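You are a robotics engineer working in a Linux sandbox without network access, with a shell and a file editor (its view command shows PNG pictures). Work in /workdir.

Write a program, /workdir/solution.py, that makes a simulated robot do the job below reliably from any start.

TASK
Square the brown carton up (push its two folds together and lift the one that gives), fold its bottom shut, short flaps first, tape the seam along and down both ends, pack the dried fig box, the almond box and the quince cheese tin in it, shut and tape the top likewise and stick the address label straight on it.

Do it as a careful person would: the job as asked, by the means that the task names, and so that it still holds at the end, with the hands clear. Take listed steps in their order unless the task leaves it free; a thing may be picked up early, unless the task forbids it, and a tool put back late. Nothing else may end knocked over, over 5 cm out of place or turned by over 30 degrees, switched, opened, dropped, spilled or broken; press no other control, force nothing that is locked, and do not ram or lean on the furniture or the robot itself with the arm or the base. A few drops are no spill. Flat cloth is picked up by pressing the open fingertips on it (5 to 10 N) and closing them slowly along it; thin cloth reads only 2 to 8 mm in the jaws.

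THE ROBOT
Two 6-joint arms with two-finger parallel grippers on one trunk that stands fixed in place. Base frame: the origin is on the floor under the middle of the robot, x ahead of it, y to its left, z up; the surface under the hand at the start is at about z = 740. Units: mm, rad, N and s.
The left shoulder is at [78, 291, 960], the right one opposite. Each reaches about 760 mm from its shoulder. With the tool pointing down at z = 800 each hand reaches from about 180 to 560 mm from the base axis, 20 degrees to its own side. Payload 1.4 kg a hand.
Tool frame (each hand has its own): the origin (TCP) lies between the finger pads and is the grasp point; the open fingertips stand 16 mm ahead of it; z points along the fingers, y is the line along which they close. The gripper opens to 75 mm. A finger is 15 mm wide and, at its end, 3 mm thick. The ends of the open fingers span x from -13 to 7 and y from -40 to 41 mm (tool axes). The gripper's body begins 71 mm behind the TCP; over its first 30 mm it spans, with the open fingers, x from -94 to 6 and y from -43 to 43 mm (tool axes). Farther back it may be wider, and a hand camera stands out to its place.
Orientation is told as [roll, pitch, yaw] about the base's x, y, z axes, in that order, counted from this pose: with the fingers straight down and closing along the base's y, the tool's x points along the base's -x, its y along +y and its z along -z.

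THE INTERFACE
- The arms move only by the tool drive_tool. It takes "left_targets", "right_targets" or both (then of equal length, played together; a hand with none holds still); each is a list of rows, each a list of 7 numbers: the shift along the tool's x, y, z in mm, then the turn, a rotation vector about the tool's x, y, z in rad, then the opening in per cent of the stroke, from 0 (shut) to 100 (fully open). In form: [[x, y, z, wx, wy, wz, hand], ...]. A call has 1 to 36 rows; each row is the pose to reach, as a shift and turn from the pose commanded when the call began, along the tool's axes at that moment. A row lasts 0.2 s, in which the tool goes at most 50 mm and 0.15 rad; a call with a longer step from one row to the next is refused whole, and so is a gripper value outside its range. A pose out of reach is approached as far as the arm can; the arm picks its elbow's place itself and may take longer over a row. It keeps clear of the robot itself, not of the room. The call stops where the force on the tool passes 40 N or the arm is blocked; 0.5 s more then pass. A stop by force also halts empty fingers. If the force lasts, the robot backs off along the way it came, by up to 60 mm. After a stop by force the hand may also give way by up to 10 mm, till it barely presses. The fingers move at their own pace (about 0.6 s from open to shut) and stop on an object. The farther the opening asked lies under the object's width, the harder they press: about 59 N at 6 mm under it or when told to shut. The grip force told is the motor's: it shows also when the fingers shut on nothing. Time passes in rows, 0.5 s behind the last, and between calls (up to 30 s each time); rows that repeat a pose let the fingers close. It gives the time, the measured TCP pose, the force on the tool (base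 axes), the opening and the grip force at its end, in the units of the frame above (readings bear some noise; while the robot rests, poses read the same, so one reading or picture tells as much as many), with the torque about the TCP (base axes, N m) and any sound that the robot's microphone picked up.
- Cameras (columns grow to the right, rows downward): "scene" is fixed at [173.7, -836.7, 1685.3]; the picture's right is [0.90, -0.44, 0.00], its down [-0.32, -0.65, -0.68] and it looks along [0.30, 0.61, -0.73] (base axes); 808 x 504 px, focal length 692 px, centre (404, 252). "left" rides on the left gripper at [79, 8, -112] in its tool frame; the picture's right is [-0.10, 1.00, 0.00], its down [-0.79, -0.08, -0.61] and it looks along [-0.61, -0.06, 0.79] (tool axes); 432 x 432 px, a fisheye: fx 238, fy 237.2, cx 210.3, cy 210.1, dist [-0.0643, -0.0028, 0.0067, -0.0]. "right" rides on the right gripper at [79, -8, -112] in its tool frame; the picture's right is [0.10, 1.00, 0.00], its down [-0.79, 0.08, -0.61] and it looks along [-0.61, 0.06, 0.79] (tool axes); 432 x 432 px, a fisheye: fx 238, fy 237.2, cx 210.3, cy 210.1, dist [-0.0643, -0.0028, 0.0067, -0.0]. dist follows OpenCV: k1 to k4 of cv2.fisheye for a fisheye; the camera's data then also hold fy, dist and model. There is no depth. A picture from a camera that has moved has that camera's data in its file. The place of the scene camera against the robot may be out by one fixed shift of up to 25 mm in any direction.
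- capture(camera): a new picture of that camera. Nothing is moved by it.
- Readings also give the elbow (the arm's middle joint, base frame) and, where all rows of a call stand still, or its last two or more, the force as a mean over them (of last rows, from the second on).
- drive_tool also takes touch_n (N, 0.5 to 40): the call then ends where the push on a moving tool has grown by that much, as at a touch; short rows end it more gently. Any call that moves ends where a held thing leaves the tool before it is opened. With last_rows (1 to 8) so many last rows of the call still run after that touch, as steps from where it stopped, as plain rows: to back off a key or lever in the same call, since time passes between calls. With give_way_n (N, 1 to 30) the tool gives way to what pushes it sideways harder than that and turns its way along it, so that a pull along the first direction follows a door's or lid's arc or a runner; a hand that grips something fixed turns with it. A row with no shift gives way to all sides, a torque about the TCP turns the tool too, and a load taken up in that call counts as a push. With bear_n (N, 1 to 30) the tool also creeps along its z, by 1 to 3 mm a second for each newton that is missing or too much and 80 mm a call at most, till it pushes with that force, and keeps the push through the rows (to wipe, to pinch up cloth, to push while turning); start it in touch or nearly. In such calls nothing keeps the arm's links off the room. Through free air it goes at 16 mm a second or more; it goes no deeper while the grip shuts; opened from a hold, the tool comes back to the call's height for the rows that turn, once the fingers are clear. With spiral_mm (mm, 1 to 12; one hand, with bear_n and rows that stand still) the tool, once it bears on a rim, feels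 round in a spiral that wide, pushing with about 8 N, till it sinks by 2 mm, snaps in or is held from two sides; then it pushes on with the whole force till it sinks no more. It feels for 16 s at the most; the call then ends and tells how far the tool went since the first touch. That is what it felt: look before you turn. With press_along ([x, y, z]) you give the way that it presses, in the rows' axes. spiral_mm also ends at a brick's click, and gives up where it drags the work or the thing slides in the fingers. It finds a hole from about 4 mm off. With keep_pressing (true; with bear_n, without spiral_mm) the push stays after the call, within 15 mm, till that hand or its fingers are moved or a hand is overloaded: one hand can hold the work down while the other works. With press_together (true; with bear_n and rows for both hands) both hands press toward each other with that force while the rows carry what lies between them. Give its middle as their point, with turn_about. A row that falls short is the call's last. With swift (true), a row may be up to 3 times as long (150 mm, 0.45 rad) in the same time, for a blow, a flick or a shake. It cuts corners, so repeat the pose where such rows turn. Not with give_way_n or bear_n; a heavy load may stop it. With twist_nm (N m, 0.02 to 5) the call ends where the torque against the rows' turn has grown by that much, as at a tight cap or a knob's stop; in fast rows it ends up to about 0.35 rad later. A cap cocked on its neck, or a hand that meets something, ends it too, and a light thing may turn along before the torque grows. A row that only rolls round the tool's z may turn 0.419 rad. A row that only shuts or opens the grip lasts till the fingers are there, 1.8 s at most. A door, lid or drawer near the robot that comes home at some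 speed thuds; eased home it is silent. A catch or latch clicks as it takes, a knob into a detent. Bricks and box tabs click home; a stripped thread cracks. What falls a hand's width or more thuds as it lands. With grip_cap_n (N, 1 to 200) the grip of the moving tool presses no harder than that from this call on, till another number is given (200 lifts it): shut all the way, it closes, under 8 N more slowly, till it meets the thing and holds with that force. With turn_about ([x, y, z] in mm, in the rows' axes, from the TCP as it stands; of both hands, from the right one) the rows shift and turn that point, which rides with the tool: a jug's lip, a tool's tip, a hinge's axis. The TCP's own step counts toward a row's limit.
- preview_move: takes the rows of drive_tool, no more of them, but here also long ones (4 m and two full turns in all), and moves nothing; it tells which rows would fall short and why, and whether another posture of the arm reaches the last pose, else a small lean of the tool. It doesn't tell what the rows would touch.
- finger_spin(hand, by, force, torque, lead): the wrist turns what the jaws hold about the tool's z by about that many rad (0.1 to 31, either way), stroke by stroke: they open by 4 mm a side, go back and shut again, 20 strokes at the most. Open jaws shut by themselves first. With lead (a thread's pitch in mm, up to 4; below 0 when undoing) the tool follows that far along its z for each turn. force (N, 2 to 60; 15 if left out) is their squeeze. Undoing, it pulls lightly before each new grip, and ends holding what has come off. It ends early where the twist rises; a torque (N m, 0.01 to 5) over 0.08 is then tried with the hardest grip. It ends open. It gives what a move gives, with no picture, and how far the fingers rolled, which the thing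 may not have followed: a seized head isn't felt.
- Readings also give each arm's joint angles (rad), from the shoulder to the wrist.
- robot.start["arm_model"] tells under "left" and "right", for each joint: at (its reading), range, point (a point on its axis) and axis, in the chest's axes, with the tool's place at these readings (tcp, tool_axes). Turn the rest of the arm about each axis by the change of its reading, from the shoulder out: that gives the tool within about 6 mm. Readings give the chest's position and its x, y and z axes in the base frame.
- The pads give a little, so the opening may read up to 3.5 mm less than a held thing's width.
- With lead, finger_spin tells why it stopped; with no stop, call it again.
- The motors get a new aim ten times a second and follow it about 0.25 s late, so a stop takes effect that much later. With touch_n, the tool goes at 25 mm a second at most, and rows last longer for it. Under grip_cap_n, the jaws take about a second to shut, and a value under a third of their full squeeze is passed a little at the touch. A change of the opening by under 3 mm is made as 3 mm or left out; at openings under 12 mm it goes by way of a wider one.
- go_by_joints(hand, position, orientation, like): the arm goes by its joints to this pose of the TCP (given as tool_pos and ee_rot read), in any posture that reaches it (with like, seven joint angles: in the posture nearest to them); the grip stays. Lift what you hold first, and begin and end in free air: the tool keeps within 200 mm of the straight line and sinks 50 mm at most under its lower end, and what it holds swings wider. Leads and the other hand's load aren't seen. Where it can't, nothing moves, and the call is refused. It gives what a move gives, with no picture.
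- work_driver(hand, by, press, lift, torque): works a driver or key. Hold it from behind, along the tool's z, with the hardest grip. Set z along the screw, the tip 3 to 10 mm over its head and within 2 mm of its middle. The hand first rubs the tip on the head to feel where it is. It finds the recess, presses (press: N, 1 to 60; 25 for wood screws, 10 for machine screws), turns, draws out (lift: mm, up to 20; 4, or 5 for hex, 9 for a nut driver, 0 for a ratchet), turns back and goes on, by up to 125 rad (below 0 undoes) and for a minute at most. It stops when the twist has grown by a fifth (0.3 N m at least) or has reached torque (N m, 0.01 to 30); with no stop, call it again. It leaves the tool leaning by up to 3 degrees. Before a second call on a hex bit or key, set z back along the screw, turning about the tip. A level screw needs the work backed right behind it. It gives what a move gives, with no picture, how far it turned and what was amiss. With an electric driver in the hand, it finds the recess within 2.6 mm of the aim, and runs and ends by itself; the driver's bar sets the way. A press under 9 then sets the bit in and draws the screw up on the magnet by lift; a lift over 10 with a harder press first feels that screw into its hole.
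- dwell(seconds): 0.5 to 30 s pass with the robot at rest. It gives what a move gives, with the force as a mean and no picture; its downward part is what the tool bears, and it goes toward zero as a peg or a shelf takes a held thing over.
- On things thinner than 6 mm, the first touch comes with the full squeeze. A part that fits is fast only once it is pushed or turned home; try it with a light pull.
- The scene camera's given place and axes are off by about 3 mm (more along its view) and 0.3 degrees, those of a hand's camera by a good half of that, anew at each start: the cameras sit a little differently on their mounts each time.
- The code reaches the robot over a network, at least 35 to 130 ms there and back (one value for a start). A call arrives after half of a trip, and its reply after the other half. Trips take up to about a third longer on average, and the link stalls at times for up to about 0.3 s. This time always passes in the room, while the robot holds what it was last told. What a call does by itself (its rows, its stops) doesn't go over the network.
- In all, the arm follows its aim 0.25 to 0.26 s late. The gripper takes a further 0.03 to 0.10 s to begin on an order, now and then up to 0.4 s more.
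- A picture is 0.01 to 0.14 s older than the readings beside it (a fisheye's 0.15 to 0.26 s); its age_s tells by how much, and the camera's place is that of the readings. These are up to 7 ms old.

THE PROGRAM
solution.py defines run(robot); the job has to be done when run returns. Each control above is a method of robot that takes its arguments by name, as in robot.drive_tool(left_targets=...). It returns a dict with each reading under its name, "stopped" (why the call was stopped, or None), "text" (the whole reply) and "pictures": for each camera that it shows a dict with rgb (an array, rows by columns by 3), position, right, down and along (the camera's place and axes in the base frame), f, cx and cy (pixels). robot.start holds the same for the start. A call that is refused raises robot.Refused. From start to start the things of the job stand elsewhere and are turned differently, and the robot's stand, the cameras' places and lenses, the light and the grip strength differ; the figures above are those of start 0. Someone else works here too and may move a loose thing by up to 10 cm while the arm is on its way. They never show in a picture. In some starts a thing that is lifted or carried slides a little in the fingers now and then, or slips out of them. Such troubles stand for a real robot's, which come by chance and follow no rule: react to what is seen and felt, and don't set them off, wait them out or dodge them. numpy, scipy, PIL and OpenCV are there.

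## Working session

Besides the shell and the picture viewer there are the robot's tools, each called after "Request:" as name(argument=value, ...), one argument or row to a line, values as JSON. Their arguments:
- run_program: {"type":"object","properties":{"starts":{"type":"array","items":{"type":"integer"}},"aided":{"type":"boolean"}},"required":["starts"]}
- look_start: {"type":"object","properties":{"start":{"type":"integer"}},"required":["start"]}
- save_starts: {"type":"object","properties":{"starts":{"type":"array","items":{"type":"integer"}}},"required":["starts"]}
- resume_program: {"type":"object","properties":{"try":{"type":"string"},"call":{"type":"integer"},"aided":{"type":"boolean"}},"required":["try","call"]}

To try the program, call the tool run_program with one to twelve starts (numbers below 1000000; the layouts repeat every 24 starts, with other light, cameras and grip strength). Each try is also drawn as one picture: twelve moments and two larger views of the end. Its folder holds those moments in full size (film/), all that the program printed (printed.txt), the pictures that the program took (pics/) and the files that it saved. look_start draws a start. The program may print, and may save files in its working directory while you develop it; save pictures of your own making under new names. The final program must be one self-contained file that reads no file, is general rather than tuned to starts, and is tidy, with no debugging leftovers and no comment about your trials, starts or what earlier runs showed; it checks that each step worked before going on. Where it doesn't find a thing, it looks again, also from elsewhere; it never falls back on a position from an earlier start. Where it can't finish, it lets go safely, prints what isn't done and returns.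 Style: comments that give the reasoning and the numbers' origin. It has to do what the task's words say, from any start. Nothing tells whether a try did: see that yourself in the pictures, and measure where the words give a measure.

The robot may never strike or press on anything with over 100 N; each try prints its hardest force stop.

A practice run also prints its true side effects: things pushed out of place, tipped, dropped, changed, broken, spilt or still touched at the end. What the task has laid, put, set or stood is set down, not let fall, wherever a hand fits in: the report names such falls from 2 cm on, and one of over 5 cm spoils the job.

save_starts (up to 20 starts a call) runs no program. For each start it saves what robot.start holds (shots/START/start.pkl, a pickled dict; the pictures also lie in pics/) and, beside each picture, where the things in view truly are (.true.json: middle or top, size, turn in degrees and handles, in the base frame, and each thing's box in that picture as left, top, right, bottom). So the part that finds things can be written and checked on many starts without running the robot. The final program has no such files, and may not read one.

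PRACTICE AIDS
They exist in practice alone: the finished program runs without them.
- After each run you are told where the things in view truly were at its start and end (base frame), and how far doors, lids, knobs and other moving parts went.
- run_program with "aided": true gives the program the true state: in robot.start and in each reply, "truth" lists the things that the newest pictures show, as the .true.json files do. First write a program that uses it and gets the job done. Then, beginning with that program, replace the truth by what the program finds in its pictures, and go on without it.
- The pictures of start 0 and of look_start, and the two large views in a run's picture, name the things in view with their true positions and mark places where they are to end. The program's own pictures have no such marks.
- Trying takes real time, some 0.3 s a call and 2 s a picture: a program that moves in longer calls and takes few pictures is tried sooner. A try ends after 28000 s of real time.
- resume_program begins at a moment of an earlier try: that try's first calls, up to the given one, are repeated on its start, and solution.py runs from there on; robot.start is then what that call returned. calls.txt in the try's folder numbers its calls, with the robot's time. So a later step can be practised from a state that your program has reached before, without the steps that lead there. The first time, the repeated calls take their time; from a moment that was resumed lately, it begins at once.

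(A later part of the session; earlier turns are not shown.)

```bash
cd /workdir && cat src/e_find.py src/f_look.py
```

```text
# ---------------------------------------------------------------- finding things

GOODS = {'fig': vec(100, 52, 36), 'almond': vec(85, 50, 34), 'tin': vec(52, 52, 44)}
LABEL = vec(114, 76, 0.2)


def ring(radius, height, count=36):
    out = Rz(np.arange(count) * 2 * np.pi / count)
    return out[..., 0] * radius + Z * height, out[..., 1] * radius * 2 * np.pi / count, []


def lines(*corners):
    """The edge points of a run of straight lines."""
    legs = [(a, b, int(norm(b - a) / 7)) for a, b in zip(corners, corners[1:])]
    return (np.vstack([a + np.outer((np.arange(n) + 0.5) / n, b - a) for a, b, n in legs]),
            np.vstack([np.tile((b - a) / n, (n, 1)) for a, b, n in legs]), [])


def solid(centre, size):
    return box_shape([Box(centre, np.eye(3), size)])


def joined(*shapes):
    points, tangents, solids = zip(*shapes)
    return np.vstack(points), np.vstack(tangents), sum(solids, [])


def placed(shape, p, R):
    return p + shape[0] @ R.T, shape[1] @ R.T, [Box(p + R @ b.centre, R @ b.R, 2 * b.half) for b in shape[2]]


class Kind:
    """A thing's colour and outline in its own frame, the height of that frame as it stands, and the room it takes."""

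    def __init__(self, colour, shape, height, turn, room):
        self.colour, self.shape, self.height, self.turn, self.room = colour, shape, TABLE + height, turn, room


# Sizes as measured in the pictures. `turn` is how far each way a thing has to be turned to try all its poses. The
# label's x points from its free end into the feeder; the gun's frame lies in its hub, with x to its front and z up.
KINDS = {
    'fig': Kind('purple', solid(NOTHING, GOODS['fig']), 18, SQUARE, (NOTHING, GOODS['fig'])),
    'almond': Kind('green', solid(NOTHING, GOODS['almond']), 17, SQUARE, (NOTHING, GOODS['almond'])),
    'tin': Kind('yellow', ring(26, 22, 24), 22, 0, (NOTHING, GOODS['tin'])),
    'label': Kind('white', lines(*(LABEL * (x, y, 0) / 2 for x, y in ((1, 1), (1, -1), (-1, -1), (-1, 1), (1, 1)))),
                  75, SQUARE, (vec(14, 0, -36), (144, 120, 78))),
    'gun': Kind('red', joined(ring(37.5, 25), solid(vec(-125, -25, 0), (130, 22, 30))), 29, np.pi,
                (vec(-36.5, -8, 0), (310, 130, 58))),
    'leaflet': Kind('white', lines(vec(45, 210, 90), vec(0, 210, 0), vec(0, -210, 0), vec(45, -210, 90)), 1, 0.7,
                    (vec(97, 0, 132), (194, 420, 266))),
}


class Thing(Box):
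    """The room that a thing on the table takes up, with the place p and the yaw of its own frame."""

    def __init__(self, name, p, yaw):
        centre, size = KINDS[name].room
        super().__init__(p + Rz(yaw) @ centre, Rz(yaw), size)
        self.name, self.p, self.yaw = name, p, yaw

    def at(self, p, yaw):
        return Thing(self.name, p, yaw)


def fit_thing(picture, name, p, R, spread=(6, 6, 1.5, 0.005, 0.005, 0.12), blur=4.0):
    kind = KINDS[name]
    fit = refine(picture, kind.colour, lambda x: placed(kind.shape, p + x[:3], rot(x[3:]) @ R), np.zeros(6), spread, blur)
    fit.pose = p + fit.x[:3], rot(fit.x[3:]) @ R
    return fit


def guesses(picture, name):
    """Poses of a thing on the table that roughly explain the patches of its colour."""
    kind = KINDS[name]
    if name == 'leaflet':     # it runs into the wall's white, so all of the table's back is searched
        starts = [(vec(750, 0, kind.height), 260, 20)]
    else:
        top = kind.height + kind.shape[0][:, 2].mean()
        patches = [picture.onto(outline[::3, 0], top) for outline in picture.blobs(kind.colour)[:8]]
        starts = [(vec(*patch.mean(0)[:2], kind.height), 15, 5) for patch in patches
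                  if 30 < np.ptp(patch, axis=0).max() < 190 and norm(patch.mean(0)[:2]) < 1000][:4]
    return [(p + vec(*x[:2], 0), Rz(x[2])) for p, reach, step in starts
            for x in sweep(picture, kind.colour, placed(kind.shape, p, np.eye(3)), p, reach, kind.turn, step, 2)]


def locate(pictures, name, last=None):
    """The thing where the pictures agree best, or None. last is where it was seen before."""
    kind = KINDS[name]
    known = [(vec(*last.p[:2], kind.height), last.R)] if last else []
    fits = [fit_thing(picture, name, *pose, blur=5) for picture in pictures for pose in known + guesses(picture, name)]
    fits = [fit for fit in fits if fit.matched > 0.3 * len(kind.shape[0]) / (3 if kind.shape[2] else 1) and fit.share > 0.6]
    if not fits:
        return None
    agree = lambda a: [b for b in fits if norm(a.pose[0] - b.pose[0]) < 15]
    best = max(max(map(agree, fits), key=lambda group: sum(fit.score for fit in group)), key=lambda fit: fit.score)
    p, yaw = best.pose[0], heading(best.pose[1][:, 0])
    return Thing(name, p, yaw if name == 'gun' else wrap(yaw, np.pi))


def lying_flat(xy, yaw):
    """At yaw 0 the fold that gives is on the right, and the flaps of the end UP point to the robot."""
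    return Carton(vec(*xy, TABLE + BOARD + SHORT / 2 * np.sin(FLAT)), Rz(yaw) @ Ry(-SQUARE), FLAT)


def fit_carton(picture, c, spread, blur=4.0):
    """spread: shift and turn, then the skew and the four upper flaps if they are to be fitted too."""
    def changed(x):
        x = np.r_[x, np.zeros(11 - len(x))]
        return Carton(c.p + x[:3], rot(x[3:6]) @ c.R, c.skew + x[6],
                      {**c.flaps, **{(UP, w): c.flaps[UP, w] + a for w, a in zip(WALLS, x[7:])}})

    fit = refine(picture, 'brown', lambda x: box_shape(changed(x).boxes()), np.zeros(len(spread)), spread, blur)
    fit.carton = changed(fit.x)
    return fit


def search_carton(picture, c, reach, turn, step, spread, count=3):
    """The best fit among the poses that a grid around c suggests."""
    grid = sweep(picture, 'brown', box_shape(c.boxes()), c.p, reach, turn, step, count)
    blur = 0.6 * step * picture.data['f'] / norm(c.p - picture.p)
    return max((fit_carton(picture, c.but(p=c.p + vec(*x[:2], 0), R=Rz(x[2]) @ c.R), spread, max(blur, 3)) for x in grid),
               key=lambda fit: fit.score)


def swing(picture, c, wall):
    """The carton with this upper flap at the angle that fits the picture best."""
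    others = c.boxes([(UP, wall)])

    def score(angle):
        points, tangents, flap = box_shape([c.bent(wall, angle).panels()[UP, wall]])
        seen = visible(picture, 'brown', points, tangents, others + flap)
        uv, normal, weight = picture.trace(points[seen], tangents[seen])
        return weight @ (np.exp(-picture.misses('brown', uv, normal)[1] / 8) - 0.35) - 2 * abs(angle - c.flaps[UP, wall])

    return c.bent(wall, max(np.arange(-12, 112, 3) * DEG, key=score))


def carton_in(picture, c, flaps=()):
    """The carton in a picture, near c or up to 11 cm away, or None. The named flaps may stand at any angle."""
    c, shut = c.levelled(), min(c.flaps[UP, w] for w in WALLS) > 85 * DEG
    spread = [6, 6, 2, 0.012, 0.012, 0.04] + ([] if shut or c.skew < 2 * FLAT else [0.06] + [0.06] * 4)
    fit = fit_carton(picture, c, spread, 6)
    if fit.share < 0.65:
        wide = search_carton(picture, c, 110, 0.6, 10, spread)
        fit = wide if wide.score > 1.25 * max(fit.score, 0) + 8 else fit
    for wall in flaps:
        fit = fit_carton(picture, swing(picture, fit.carton, wall), np.multiply(spread, 0.6), 3)
    return fit if fit.matched > 40 and fit.share > 0.5 else None


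# ---------------------------------------------------------------- calibration

# How far the readings are out, as found on the flat carton: joints, the arm's base, the camera's mount. The last
# row is what no such constant explains, and differs from posture to posture.
ERRORS = np.r_[vec(0.8, 0.8, 0.8, 4, 1.8, 1.8) * DEG, [10] * 3, [1.5] * 3, [0.2 * DEG] * 3]
SCATTER = vec(0.1, 0.12, 0.12, 0.2, 0.15, 0.12) * DEG
ROUGH = vec(15, 15, 15, 0.07, 0.07, 0.07)


CELL = 10
CELLS = np.moveaxis(np.mgrid[100:900:CELL, -900:900:CELL, TABLE:TABLE + 1], 0, -1)[:, :, 0]


def plan_view(pictures, colour):
    """For each cell of the table: the pictures that show this colour there, less those that show another."""
    votes = np.zeros(CELLS.shape[:2], np.float32)
    for picture in pictures:
        pixels = picture.pixels(picture.project(CELLS))
        steep = np.linalg.norm(CELLS - picture.p, axis=-1) < 3 * (picture.p[2] - TABLE)
        votes += (2.0 * picture.mask(colour)[pixels] - 1) * picture.free[pixels] * steep
    return votes


def flat_guess(pictures):
    """The flat carton's outline laid over the plan view where it covers most card."""
    votes, best = np.clip(plan_view(pictures, 'card'), -1, 1), []
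    near = np.moveaxis(np.mgrid[-23:24, -23:24, 0:1], 0, -1)[:, :, 0] * CELL
    for yaw in np.arange(0, 180, 5) * DEG:
        inside = Box(NOTHING, Rz(yaw), (2 * RIM, LONG + SHORT, 1)).distance(near) < 0
        cover = cv2.filter2D(votes, -1, inside.astype(np.float32), borderType=cv2.BORDER_CONSTANT)
        best.append((cover.max(), yaw, CELLS.reshape(-1, 3)[cover.argmax()]))
    cover, yaw, p = max(best, key=lambda item: item[0])
    return lying_flat(p[:2], yaw) if cover > 200 else None


def table_top(pictures):
    """The robot stands square to the table, so its edges are where the rows and columns of wooden cells end."""
    wood = plan_view(pictures, 'wood') > 1
    x = CELLS[wood.sum(1) > 25, 0, 0]
    y = CELLS[0, wood[CELLS[:, 0, 0] < 600].sum(0) > 6, 1]
    return Box(((x.min() + 1000) / 2, (y.min() + y.max()) / 2, TABLE), np.eye(3), (1000 - x.min(), np.ptp(y), 2000))


def good(fits):
    return [(picture, fit) for picture, fit in fits if fit.matched > 50 and fit.share > 0.5]


def calibrate(arms, sightings):
    """Finds both arms' reading errors from the flat carton's seeming poses. Returns it, and each picture's misfit."""
    whiten = []
    for picture, fit in sightings:
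        _, _, points, turns = chain(picture.hand, picture.reading)
        moves = np.c_[np.cross(turns, fit.carton.p - points), turns].T * SCATTER
        whiten.append(np.linalg.inv(np.linalg.cholesky(
            fit.covariance + moves @ moves.T + np.diag([0.5] * 3 + [3e-6] * 3))))
    first = max(sightings, key=lambda sighting: sighting[1].score)[1].carton

    def unpack(x):
        errors = {h: np.split(e * ERRORS, (6, 9)) for h, e in zip(HANDS, x[:30].reshape(2, 15))}
        return errors, lying_flat(first.p[:2] + 30 * x[30:32], first.yaw + 0.1 * x[32])

    def misfit(x):
        errors, c = unpack(x)
        rows = []
        for (picture, fit), W in zip(sightings, whiten):
            p, R = picture.place(*errors[picture.hand])
            turn = picture.R @ R.T
            rows.append(W @ np.r_[picture.p + turn @ (c.p - p) - fit.carton.p, cv2.Rodrigues(turn @ c.R @ fit.carton.R.T)[0][:, 0]])
        return np.array(rows)

    x, trust = np.zeros(33), np.ones((len(sightings), 1))
    for _ in range(3):        # a picture that was fitted wrongly loses its weight
        x = least_squares(lambda x: np.r_[(misfit(x) * trust).ravel(), x[:30]], x, max_nfev=4).x
        off = np.sqrt((misfit(x) ** 2).mean(1, keepdims=True))
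        trust = 1 / (1 + (off / max(2 * np.median(off), 2)) ** 2)
    errors, c = unpack(x)
    for hand in HANDS:
        arms[hand].offset, arms[hand].shift, arms[hand].eye = errors[hand]
    return c, off[:, 0]


def calibrate_on_carton(arms, pictures):
    """Calibrates both arms on the flat carton and returns it, or None if a hand has not seen enough of it."""
    guess = {h: flat_guess([picture for picture in pictures if picture.hand == h]) for h in HANDS}
    if None in guess.values():
        return None
    # Only the slots between its flaps tell one end from the other, so all pictures decide that together.
    yaw = {h: guess['right'].yaw + wrap(guess[h].yaw - guess['right'].yaw, np.pi) for h in HANDS}
    twins = [[(picture, search_carton(picture, lying_flat(guess[picture.hand].p[:2], yaw[picture.hand] + turn),
                                      40, 0.1, 10, ROUGH, 2)) for picture in pictures] for turn in (0, np.pi)]
    sightings = good(max(twins, key=lambda fits: sum(max(fit.score, 0) for _, fit in fits)))
    for spread in (ROUGH / 4, None):
        if min(sum(picture.hand == h for picture, _ in sightings) for h in HANDS) < 3:
            return None
        c, off = calibrate(arms, sightings)
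        for picture in pictures:
            picture.p, picture.R = picture.place(picture.arm.offset, picture.arm.shift, picture.arm.eye)
        if spread is not None:
            sightings = good([(picture, fit_carton(picture, c, spread, 5)) for picture in pictures])
    return c if np.median(off) < 2 else None


# ---------------------------------------------------------------- looking

# Postures that see the table's middle with each joint at widely different angles, which tells their errors apart.
# The last one looks at the arm's own side.
SURVEY = np.array([[0.81, 0.85, 0.87, 1.3, 1.89, 0.57], [0.05, -0.24, 2.65, 0.05, 0.96, 1.11],
                   [0.08, 0.9, 1.1, 1.32, 0.95, 1.65], [0.13, 0.53, 1.26, 1.32, 0.96, -1.5],
                   [1.04, 0.29, 2.01, 0.54, 2.02, -1.7], [1.14, 0.45, 1.91, 1.12, 2.49, -0.48],
                   [-0.15, 0.0, 1.75, 1.0, 1.5, 0.0]])
OWNER = {'fig': 'left', 'almond': 'left', 'label': 'left', 'leaflet': 'right', 'tin': 'right', 'gun': 'right'}


def snap(rig, hand):
    arm, data = rig.arm[hand], rig.robot.capture(camera=hand)['pictures'][hand]
    R = camera_axes(data) @ arm.fixing[1].T
    reading = ik(hand, data['position'] - R @ arm.fixing[0], R)[0] - PLAY * arm.sense
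    centres, radii = zip(*(rig.arm[h].balls(rig.posture(h), rig.opening(h)) for h in HANDS))
    return Picture(data, arm, reading, (np.vstack(centres), np.concatenate(radii)))


def view(rig, hand, target, side, distance):
    """A picture of the target, from as near to this side and distance as the arm allows."""
    # The fingers fill the lower half of the picture, so the target is put 20 degrees above its middle.
    arm, sight = rig.arm[hand], vec(-np.sin(18 * DEG), 0, np.cos(18 * DEG))
    wish = axes(-unit(side), Z + 0.3 * unit(mount(hand) - target) * vec(1, 1, 0))
    gap = arm.gap if arm.width else OPEN

    def plan(a, b, roll, scale):
        ray = wish @ rot(vec(a, b, 0)) @ Rz(roll)
        R = ray @ axes(sight, X).T
        return [to(target - ray[:, 2] * distance * scale - R @ arm.fixing[0], R, gap)]

    options = [(np.hypot(a, b) / 120 + abs(roll) / 900 + abs(scale - 1), a * DEG, b * DEG, roll * DEG, scale)
               for a, b, roll, scale in product(range(-45, 46, 15), range(-45, 46, 15), range(-180, 180, 45), (1, 0.8, 1.2))]
    rig.travel(hand, *plan(*rig.choose(hand, options, plan, rig.room(), gap, room=25)[1]))
    rig.wait(0.5)
    return snap(rig, hand)


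def survey(rig):
    """Calibrates the arms and finds everything. Till then the hands keep above 90 mm and away from the back."""
    rig.things = {'low': Box((600, 0, TABLE), np.eye(3), (900, 1400, 180)), 'back': Box((900, 0, 800), np.eye(3), (520, 1400, 460))}
    rig.travel('left', to(*fk('left', SURVEY[-1])))
    for aside in (0, 0.2, -0.2):
        pictures = []
        for hand in ('right', 'left'):
            for q in SURVEY:
                rig.travel(hand, to(*rig.arm[hand].pose(q + vec(aside, 0, 0, 0, 0, 0)), OPEN))
                rig.wait(0.5)
                pictures.append(snap(rig, hand))
            rig.arm[hand].wood = np.median([picture.table_colour() for picture in pictures[-len(SURVEY):]], 0)
        rig.carton = calibrate_on_carton(rig.arm, pictures)
        for hand in HANDS:
            rig.arm[hand].aim = rig.at(hand)
        if rig.carton:
            break
    else:
        raise GiveUp('the flat carton was not found')
    rig.table = table_top(pictures)
    found = {name: locate([picture for picture in pictures if picture.hand == OWNER[name]], name) for name in KINDS}
    for name in KINDS:
        found[name] = found[name] or locate([picture for picture in pictures if picture.hand != OWNER[name]], name)
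        if not found[name] and name != 'leaflet':
            found[name] = search(rig, OWNER[name], name, vec(480, 300 * SIDE[OWNER[name]], TABLE))
    found['leaflet'] = found['leaflet'] or rig.things['back']
    rig.things = found


def search(rig, hand, name, near):
    """Looks for a thing from above this place, then over the rest of the table."""
    side = SIDE[hand]
    for target in (near, vec(400, 400 * side, TABLE), vec(620, 300 * side, TABLE), vec(480, 0, TABLE)):
        thing = locate([view(rig, hand, target, vec(-0.3, 0, 1), 290)], name)
        if thing:
            return thing
    raise GiveUp(f'the {name} was not found')


def find(rig, hand, name):
    """Finds a thing anew from where the hand is. The step begins again if it no longer lies as planned for."""
    last = rig.things[name]
    thing = locate([snap(rig, hand)], name, last)
    if not thing:
        way = to(*rig.arm[hand].aim, rig.arm[hand].gap)
        thing = search(rig, hand, name, last.p)
    else:
        way = None
    turn = 0 if name == 'tin' else wrap(thing.yaw - last.yaw, 2 * np.pi if name == 'gun' else np.pi)
    rig.things[name] = thing.at(thing.p, last.yaw + turn)
    if norm(thing.p - last.p) > 20 or abs(turn) > 12 * DEG:
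        raise Retry(f'the {name} keeps being moved')
    if way:
        rig.come(hand, way)
    return rig.things[name]


def look(rig, hand, *flaps):
    """Finds the carton anew from where the hand is, or else from other sides. The named flaps have been moved."""
    c = rig.carton
    fit = carton_in(snap(rig, hand), c, flaps)
    for side in (vec(-0.6, 0.8 * SIDE[hand], 0.9), vec(-0.9, 0.1 * SIDE[hand], 0.8), vec(0, SIDE[hand], 0.7)):
        if fit:
            break
        picture = view(rig, hand, c.p, side, 350)
        fit = carton_in(picture, c, flaps) or fallen(picture, c)
    if not fit:
        raise GiveUp('the carton was not found again')
    rig.carton = fit.carton
    return rig.carton


def fallen(picture, c):
    return None


def confirm(rig, hand, *flaps):
    """The last look before a touch. The step begins again if the carton no longer stands as planned for."""
    before, way = rig.carton, to(*rig.arm[hand].aim, rig.arm[hand].gap)
    c = look(rig, hand, *flaps)
    if (norm(c.p - before.p) > 20 or norm(rotvec(c.R @ before.R.T)) > 8 * DEG
            or any(abs(c.flaps[UP, w] - before.flaps[UP, w]) > 20 * DEG for w in flaps)):
        raise Retry('the carton keeps being moved')
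    if norm(rig.arm[hand].aim[0] - way[0]) > 1:
        rig.come(hand, way)
    return c
```

```bash
cd /workdir && cat src/g_start.py
```

```text
# ---------------------------------------------------------------- making room

# The carton is worked on in the middle, where both hands reach; nothing loose stays here.
WORK_ZONE = Box((480, -75, TABLE), np.eye(3), (400, 490, 400))


def outline(boxes):
    return np.vstack([box_shape([box])[0][::3] for box in boxes])


def crowding(points, boxes, room):
    """0 if the points keep this far off all boxes, 1 if they touch one, and more if they lie in it."""
    return max(0.0, 1 - min(box.distance(points).min() for box in boxes) / room)


def overhang(rig, points, margin):
    return max(0.0, 1 + rig.table.distance(points).max() / margin)


def grip_on(size, pitch, off, tilt=0.0):
    """The hand's pose in the frame of a box or tin: across its width, with the tips 16 mm below its top."""
    R = Rx(tilt) @ axes(vec(np.sin(pitch), 0, -np.cos(pitch)), X)
    return vec(off, 0, size[2] / 2 - 16) - R @ TIP, R


def on_thing(thing, grip, above=0.0, gap=None):
    return to(thing.p + thing.R @ grip[0] + Z * above, thing.R @ grip[1], gap)


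def carry(rig, hand, name, grip):
    """Tells the arm what it holds: its width, its weight, and balls that cover it."""
    arm, inside = rig.arm[hand], lambda p: (p - grip[0]) @ grip[1]
    if name == 'gun':
        balls, arm.width, arm.load, arm.spot = GUN_BALLS, HANDLE_WIDTH, (5, inside(vec(0, -15, 0))), inside(ROLLER)
    else:
        x, y, r = GOODS[name] / 2
        balls = np.array([(a, b, 0, r + 2) for a in np.linspace(r - x, x - r, 4) for b in (r - y, y - r)])
        arm.width, arm.load = 2 * y, (1.5, inside(NOTHING))
    arm.holding, arm.held = name, np.c_[inside(balls[:, :3]), balls[:, 3]]


def opening_for(name):
    return 50 if name == 'gun' else OPEN


def take(rig, hand, name, grip):
    """Lifts a thing off the table. The card boxes and the tin get half the grip that the gun needs."""
    rig.come(hand, on_thing(rig.things[name], grip, 70, opening_for(name)))
    thing = find(rig, hand, name)
    rig.move(hand, on_thing(thing, grip, 45), on_thing(thing, grip), speed=12, hold=1)
    rig.grip(hand, 0, 200 if name == 'gun' else 30)
    carry(rig, hand, name, grip)
    try:
        rig.check_grip(hand, name)
    except Retry:
        rig.arm[hand].empty()
        rig.grip(hand, opening_for(name))
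        rig.move(hand, on_thing(thing, grip, 70), speed=12)
        raise
    rig.move(hand, on_thing(thing, grip, 40), speed=10, hold=1)
    rig.check_grip(hand, name)


def put(rig, hand, thing, grip):
    """Sets the held thing down where `thing` says. The arm takes off its weight before the fingers open."""
    rig.travel(hand, on_thing(thing, grip, 40))
    rig.check_grip(hand, thing.name)
    rig.settle(hand)
    rig.move(hand, on_thing(thing, grip, 1), speed=7)
    rig.arm[hand].empty()
    rig.move(hand, to(), hold=1)
    rig.grip(hand, opening_for(thing.name))
    rig.things[thing.name] = thing
    rig.move(hand, on_thing(thing, grip, 70), speed=20)


def both_ends(thing):
    """A box looks the same from both ends, a tin from all sides."""
    return [thing.at(thing.p, thing.yaw + turn * DEG) for turn in range(0, 360, 20 if thing.name == 'tin' else 180)]


@persistent
def set_aside(rig, name, keep_out):
    """Moves one of the goods, unless it lies outside these boxes and so that the hand can take it for packing."""
    hand, size, packing = OWNER[name], GOODS[name], packing_grip(name)
    others, now = rig.room([name]), rig.things[name]
    fixed = [box for key, box in rig.things.items() if key != name]
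    reach = lambda thing, grip: [on_thing(thing, grip, 70), on_thing(thing, grip)]

    def cost(thing):
        points = outline([thing])
        return crowding(points, keep_out, 20) + crowding(points, fixed, 45) / 2 + overhang(rig, points, 15)

    if cost(now) < 0.3 and rig.choose(hand, [(0, t) for t in both_ends(now)], lambda t: reach(t, packing), others, OPEN,
                                      other=False)[0] > 0.7:
        return
    options = [(abs(pitch) / 150 + abs(off) / 200 + abs(tilt) / 40, thing, grip_on(size, pitch * DEG, off, tilt * DEG))
               for thing, pitch, off, tilt in product(both_ends(now), (0, -15, 15, -30), (0, -20, 20), (0, -10, 10))
               if name != 'tin' or not (off or tilt)]
    rig.things[name], grip = rig.choose(hand, options, reach, others, OPEN, other=False)[1]
    options = []
    for x, y, turn in product(range(290, 541, 25), range(210, 621, 25), (-60, -30, 0, 30, 60)):
        p = vec(x, y * SIDE[hand], KINDS[name].height)
        thing = now.at(p, heading(mount(hand) - p) + turn * DEG)
        options.append((cost(thing) + norm(p - now.p) / 3000 + abs(turn) / 1000, thing))
    place, = rig.choose(hand, options, lambda t: reach(t, packing) + reach(t, grip), others, OPEN, other=False)[1]
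    take(rig, hand, name, grip)
    put(rig, hand, place, grip)


# ---------------------------------------------------------------- squaring the carton up

def flat_yaw(c):
    return heading(-c.R[:, 2])


def flat_room(c):
    """The room that squaring takes: the carton flat, and with its left wall rising and leaning over."""
    return [box for skew in (FLAT, SQUARE, 135 * DEG) for box in raised(c, skew).boxes()]


def raised(c, skew):
    """The carton at another skew, with the wall on the table staying where it is."""
    return c.but(skew=skew, p=c.p + c.wall('near')[0] - c.but(skew=skew).wall('near')[0])


def flat_place(rig):
    """Where the flat carton is squared: its flaps' edge on the table, in reach of both hands, off the fixed things."""
    fixed = [rig.things[name] for name in ('label', 'leaflet', 'gun')]
    points = outline(flat_room(lying_flat((0, 0), 0)))[::2]

    def cost(x, y):
        moved = points + vec(x, y, 0)
        return (crowding(moved, fixed, 30) + overhang(rig, moved[moved[:, 2] < TABLE + 5], 12)
                + np.hypot(x - 470, y + 120) / 400)

    return lying_flat(min(product(range(430, 511, 10), range(-180, -79, 10)), key=lambda xy: cost(*xy)), 0)


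def flat_way(rig, goal):
    """The flat carton's poses on its way to the goal, by a bend that keeps it on the table and off the fixed things."""
    c, fixed = rig.carton, [rig.things[name] for name in ('label', 'leaflet', 'gun')]
    turn, rim = wrap(flat_yaw(goal) - flat_yaw(c)), outline([Box(NOTHING, np.eye(3), (2 * RIM, LONG + SHORT, 1))])

    def poses(bend):
        return [(c.p + (goal.p - c.p) * t + bend * np.sin(np.pi * t), flat_yaw(c) + turn * t) for t in np.linspace(0, 1, 7)]

    def cost(bend):
        return norm(bend) / 200 + sum(crowding(p + rim @ Rz(yaw).T, fixed, 20) for p, yaw in poses(bend))

    return poses(min((vec(x, y, 0) for x, y in product((0, -20, -40, -60), (0, -30, 30))), key=cost))


@persistent
def drag_flat(rig, goal):
    """Slides the flat carton with one open hand on it: the tips grip three times as well as the table does."""
    def ways(spot, roll, lean, *stages):
        R = Rz(roll) @ DOWN @ Ry(-lean)
        return [tip_at(p + Rz(yaw) @ spot + Z * height, Rz(yaw) @ R, TIP, OPEN, push) for (p, yaw), height, push in stages]

    path, top = flat_way(rig, goal), BOARD + SHORT / 2 * np.sin(FLAT)
    options = [(np.hypot(x, y + 25) / 400 + lean / 100, vec(x, y, top), roll * DEG, lean * DEG)
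               for x, y, roll, lean in product((0, -45, 45), (-25, -75), range(-180, 180, 30), (0, 12, 24))]
    plan = lambda *o: ways(*o, (path[0], 60, None), (path[-1], 60, None), *[(pose, 0, -10 * Z) for pose in path[::2]])
    plans = {h: rig.choose(h, options, plan, list(rig.things.values()), OPEN, other=False) for h in HANDS}
    hand = 'right' if plans['right'][0] > plans['left'][0] - 0.2 else 'left'
    how = plans[hand][1]
    rig.rest(OTHER[hand])
    rig.come(hand, *ways(*how, (path[0], 60, None)))
    confirm(rig, hand)
    path = flat_way(rig, goal)
    rig.move(hand, *ways(*how, (path[0], 10, None)), speed=15)
    rig.move(hand, *ways(*how, (path[0], 0, None), (path[0], -1, -10 * Z)), speed=4)
    # The table's friction, 0.27 of the 13 N on it, is pushed for in advance: the soft wrist would trail by 15 mm.
    drags = [(b, -1, -10 * Z + 3 * (b[0] - a[0]) / max(norm(b[0] - a[0]), 8)) for a, b in zip(path, path[1:])]
    rig.move(hand, *ways(*how, *drags), speed=8, turn=0.05, hold=1)
    rig.carton = goal
    rig.move(hand, *ways(*how, (path[-1], 0, NOTHING), (path[-1], 90, None)), speed=15, hold=1)
    look(rig, hand)


@persistent
def square(rig):
    """Opens the flat carton. Its creases are too stiff for a push between the folds alone, so the left hand pins the
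    lower layer while the right one lifts the fold that gives and pushes it toward the other.

    The walls spring back by 55 degrees, so they are taken to their stop at 135.
    """
    def frame():
        """Origin on the lower wall's inner face, at the fold that stays; x away, y left, z up."""
        c = rig.carton
        A = c.R @ Ry(SQUARE)
        return c.wall('near')[0] + A @ vec(0, LONG / 2, BOARD / 2), A

    # The long flap below stands out 3.5 mm beyond the short one on it. The shut tips' far corner goes onto that lip.
    corner, heel = vec(-3, 2.5, 16), vec(-3, -14.5, 16)

    def pin(ahead, height, lean, push=None):
        p, A = frame()
        R = A @ axes(vec(np.sin(lean), 0, -np.cos(lean)), Y)
        return tip_at(p + A @ vec(ahead - RIM, -120, height), R, corner, 0, None if push is None else A @ push)

    def fold(angle, radius, out, lean, swing):
        """The fingers, 25 mm apart, take the fold between them and swing so that the camera passes the left hand."""
        (p, A), late = frame(), np.clip(angle / (60 * DEG) - 1, 0, 1)
        R = A @ Rz(20 * DEG * late + swing) @ Rx(lean) @ Rz(-25 * DEG * late) @ DOWN
        return tip_at(p + A @ vec(-110, -LONG - radius * np.cos(angle), radius * np.sin(angle) - out), R, heel, 25)

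    first = rig.carton.skew - FLAT
    arc = [(a, 141 if a < 100 * DEG else 136, 3.5) for a in np.arange(first + 5 * DEG, 137 * DEG, 5 * DEG)]
    things = list(rig.things.values())
    rig.arm['left'].spot, rig.arm['right'].spot = corner, heel
    lean, = rig.choose('left', [(abs(a - 40) / 50, a * DEG) for a in (30, 35, 40, 45)],
                       lambda a: [pin(0, 50, a), pin(0, 12, a, -14 * Z)], things, 0, room=5, other=False)[1]
    how = rig.choose('right', [(abs(a - 35) / 50 + abs(b) / 60, a * DEG, b * DEG) for a, b in product((25, 35), (0, -10, 10))],
                     lambda *o: [fold(first, 162, -8, *o)] + [fold(*a, *o) for a in arc[2::4]], things, 25, other=False)[1]
    rig.come('right', fold(first, 162, -70, *how))
    confirm(rig, 'right')
    rig.move('right', fold(first, 162, -8, *how), speed=12)
    seen = rig.carton
    rig.come('left', pin(-8, 40, lean))
    confirm(rig, 'left')
    # The tips come in level with the upper layer's edge and go 3 mm too far: they or the carton give way.
    rig.move('left', pin(-8, 4.5, lean), speed=8)
    rig.settle('left')
    rig.move('left', pin(6.5, 4.5, lean), speed=3, hold=1)
    rig.move('left', pin(5, 0, lean), pin(4, -0.5, lean, vec(2, 0, -14)), speed=2, hold=1)
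    rig.carton = seen
    rig.move('right', fold(first, 158, 5.5, *how), fold(first, 141, 5.5, *how), speed=3, hold=1)
    rig.move('right', *[fold(*a, *how) for a in arc[:7]], speed=4)
    rig.move('right', *[fold(*a, *how) for a in arc[6:]], speed=8, hold=2)
    rig.move('right', *[fold(a * DEG, 136, 3.5, *how) for a in range(130, 80, -5)], speed=10)
    A = frame()[1]
    rig.shift('right', A @ vec(0, -15, 50), speed=12)
    rig.carton = raised(seen, 80 * DEG)
    rig.move('left', to(push=NOTHING), to(rig.arm['left'].aim[0] + A @ vec(-40, 0, 50)), speed=12, hold=1)
    for hand in HANDS:
        rig.arm[hand].spot = TIP
    picture = snap(rig, 'left')
    fits = [carton_in(picture, raised(seen, skew * DEG)) for skew in (80, 60, 40, 2)]
    rig.carton = max((fit for fit in fits if fit), key=lambda fit: fit.score, default=rig).carton
    if rig.carton.skew < 62 * DEG:
        raise Retry('the carton does not stay square')


@persistent
def stand_up(rig, xy, yaw):
    """Lifts the lying carton by its upper long flap and stands it on its other end. The flap hardly bends."""
    hand, things = 'right', list(rig.things.values())
    goal = standing(xy, yaw, False).but(skew=rig.carton.skew)

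    def ways(tilt, lean):
        # A level hand is too near the shoulder, so it comes slanting down and the carton tips up into the grip.
        c = rig.carton
        start, end = (flap_hold(k, 'far', -1, -3 * DEG, lean) for k in (c, goal))
        R0 = flap_hold(c, 'far', -1, -tilt, lean)[1]
        corners = (np.vstack([box.corners() for box in c.boxes()]) - start[0]) @ start[1]
        path = [to(start[0] + c.R[:, 2] * 48, R0, 50), to(start[0], R0), to(start[0] + 8 * Z, R0), to(start[0] + 58 * Z, R0)]
        for t in np.linspace(0, 1, 9)[1:]:
            p, R = start[0] + (end[0] - start[0]) * t, R0 @ rot(rotvec(R0.T @ end[1]) * t)
            path.append(to(vec(*p[:2], TABLE + 28 - (corners @ R[2]).min()), R))
        return path + [end, flap_hold(goal, 'far', -1, 0, lean)]

    options = [(abs(tilt - 25) / 60 + abs(lean - 52) / 100, tilt * DEG, lean * DEG)
               for tilt, lean in product((20, 25, 30), (40, 46, 52, 58, 64))]
    rig.arm[hand].spot = NOTHING
    how = rig.choose(hand, options, ways, things, 50, other=False)[1]
    rig.rest('left')
    rig.come(hand, ways(*how)[0])
    confirm(rig, hand)
    path = ways(*how)
    rig.move(hand, path[1], speed=10)
    rig.move(hand, to(path[2][0], gap=0), hold=4)
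    rig.arm[hand].width = BOARD
    rig.move(hand, *path[3:-2], speed=12, turn=0.08, hold=1)
    rig.carton = goal
    rig.move(hand, *path[-2:], speed=5, turn=0.06, hold=1)
    leave_flap(rig, hand)
    look(rig, hand)


def open_carton(rig):
    """Clears the middle of the table, brings the flat carton there, squares it up and stands it bottom up."""
    home = park_gun(rig)
    goal = flat_place(rig)
    swept = [Box(p, Rz(yaw), (2 * RIM + 30, LONG + SHORT + 30, 200)) for p, yaw in flat_way(rig, goal)]
    fold = Box(goal.p - vec(110, 185, 0), np.eye(3), (120, 90, 200))          # where the right hand comes down
    for name in sorted(GOODS, key=lambda name: -abs(rig.things[name].p[1])):
        set_aside(rig, name, swept + [WORK_ZONE, fold])
    for _ in range(3):
        if norm(rig.carton.p - goal.p) > 15 or abs(wrap(flat_yaw(rig.carton))) > 5 * DEG:
            drag_flat(rig, goal)
    square(rig)
    stand_up(rig, vec(430, 0), -8 * DEG)
    return home
```

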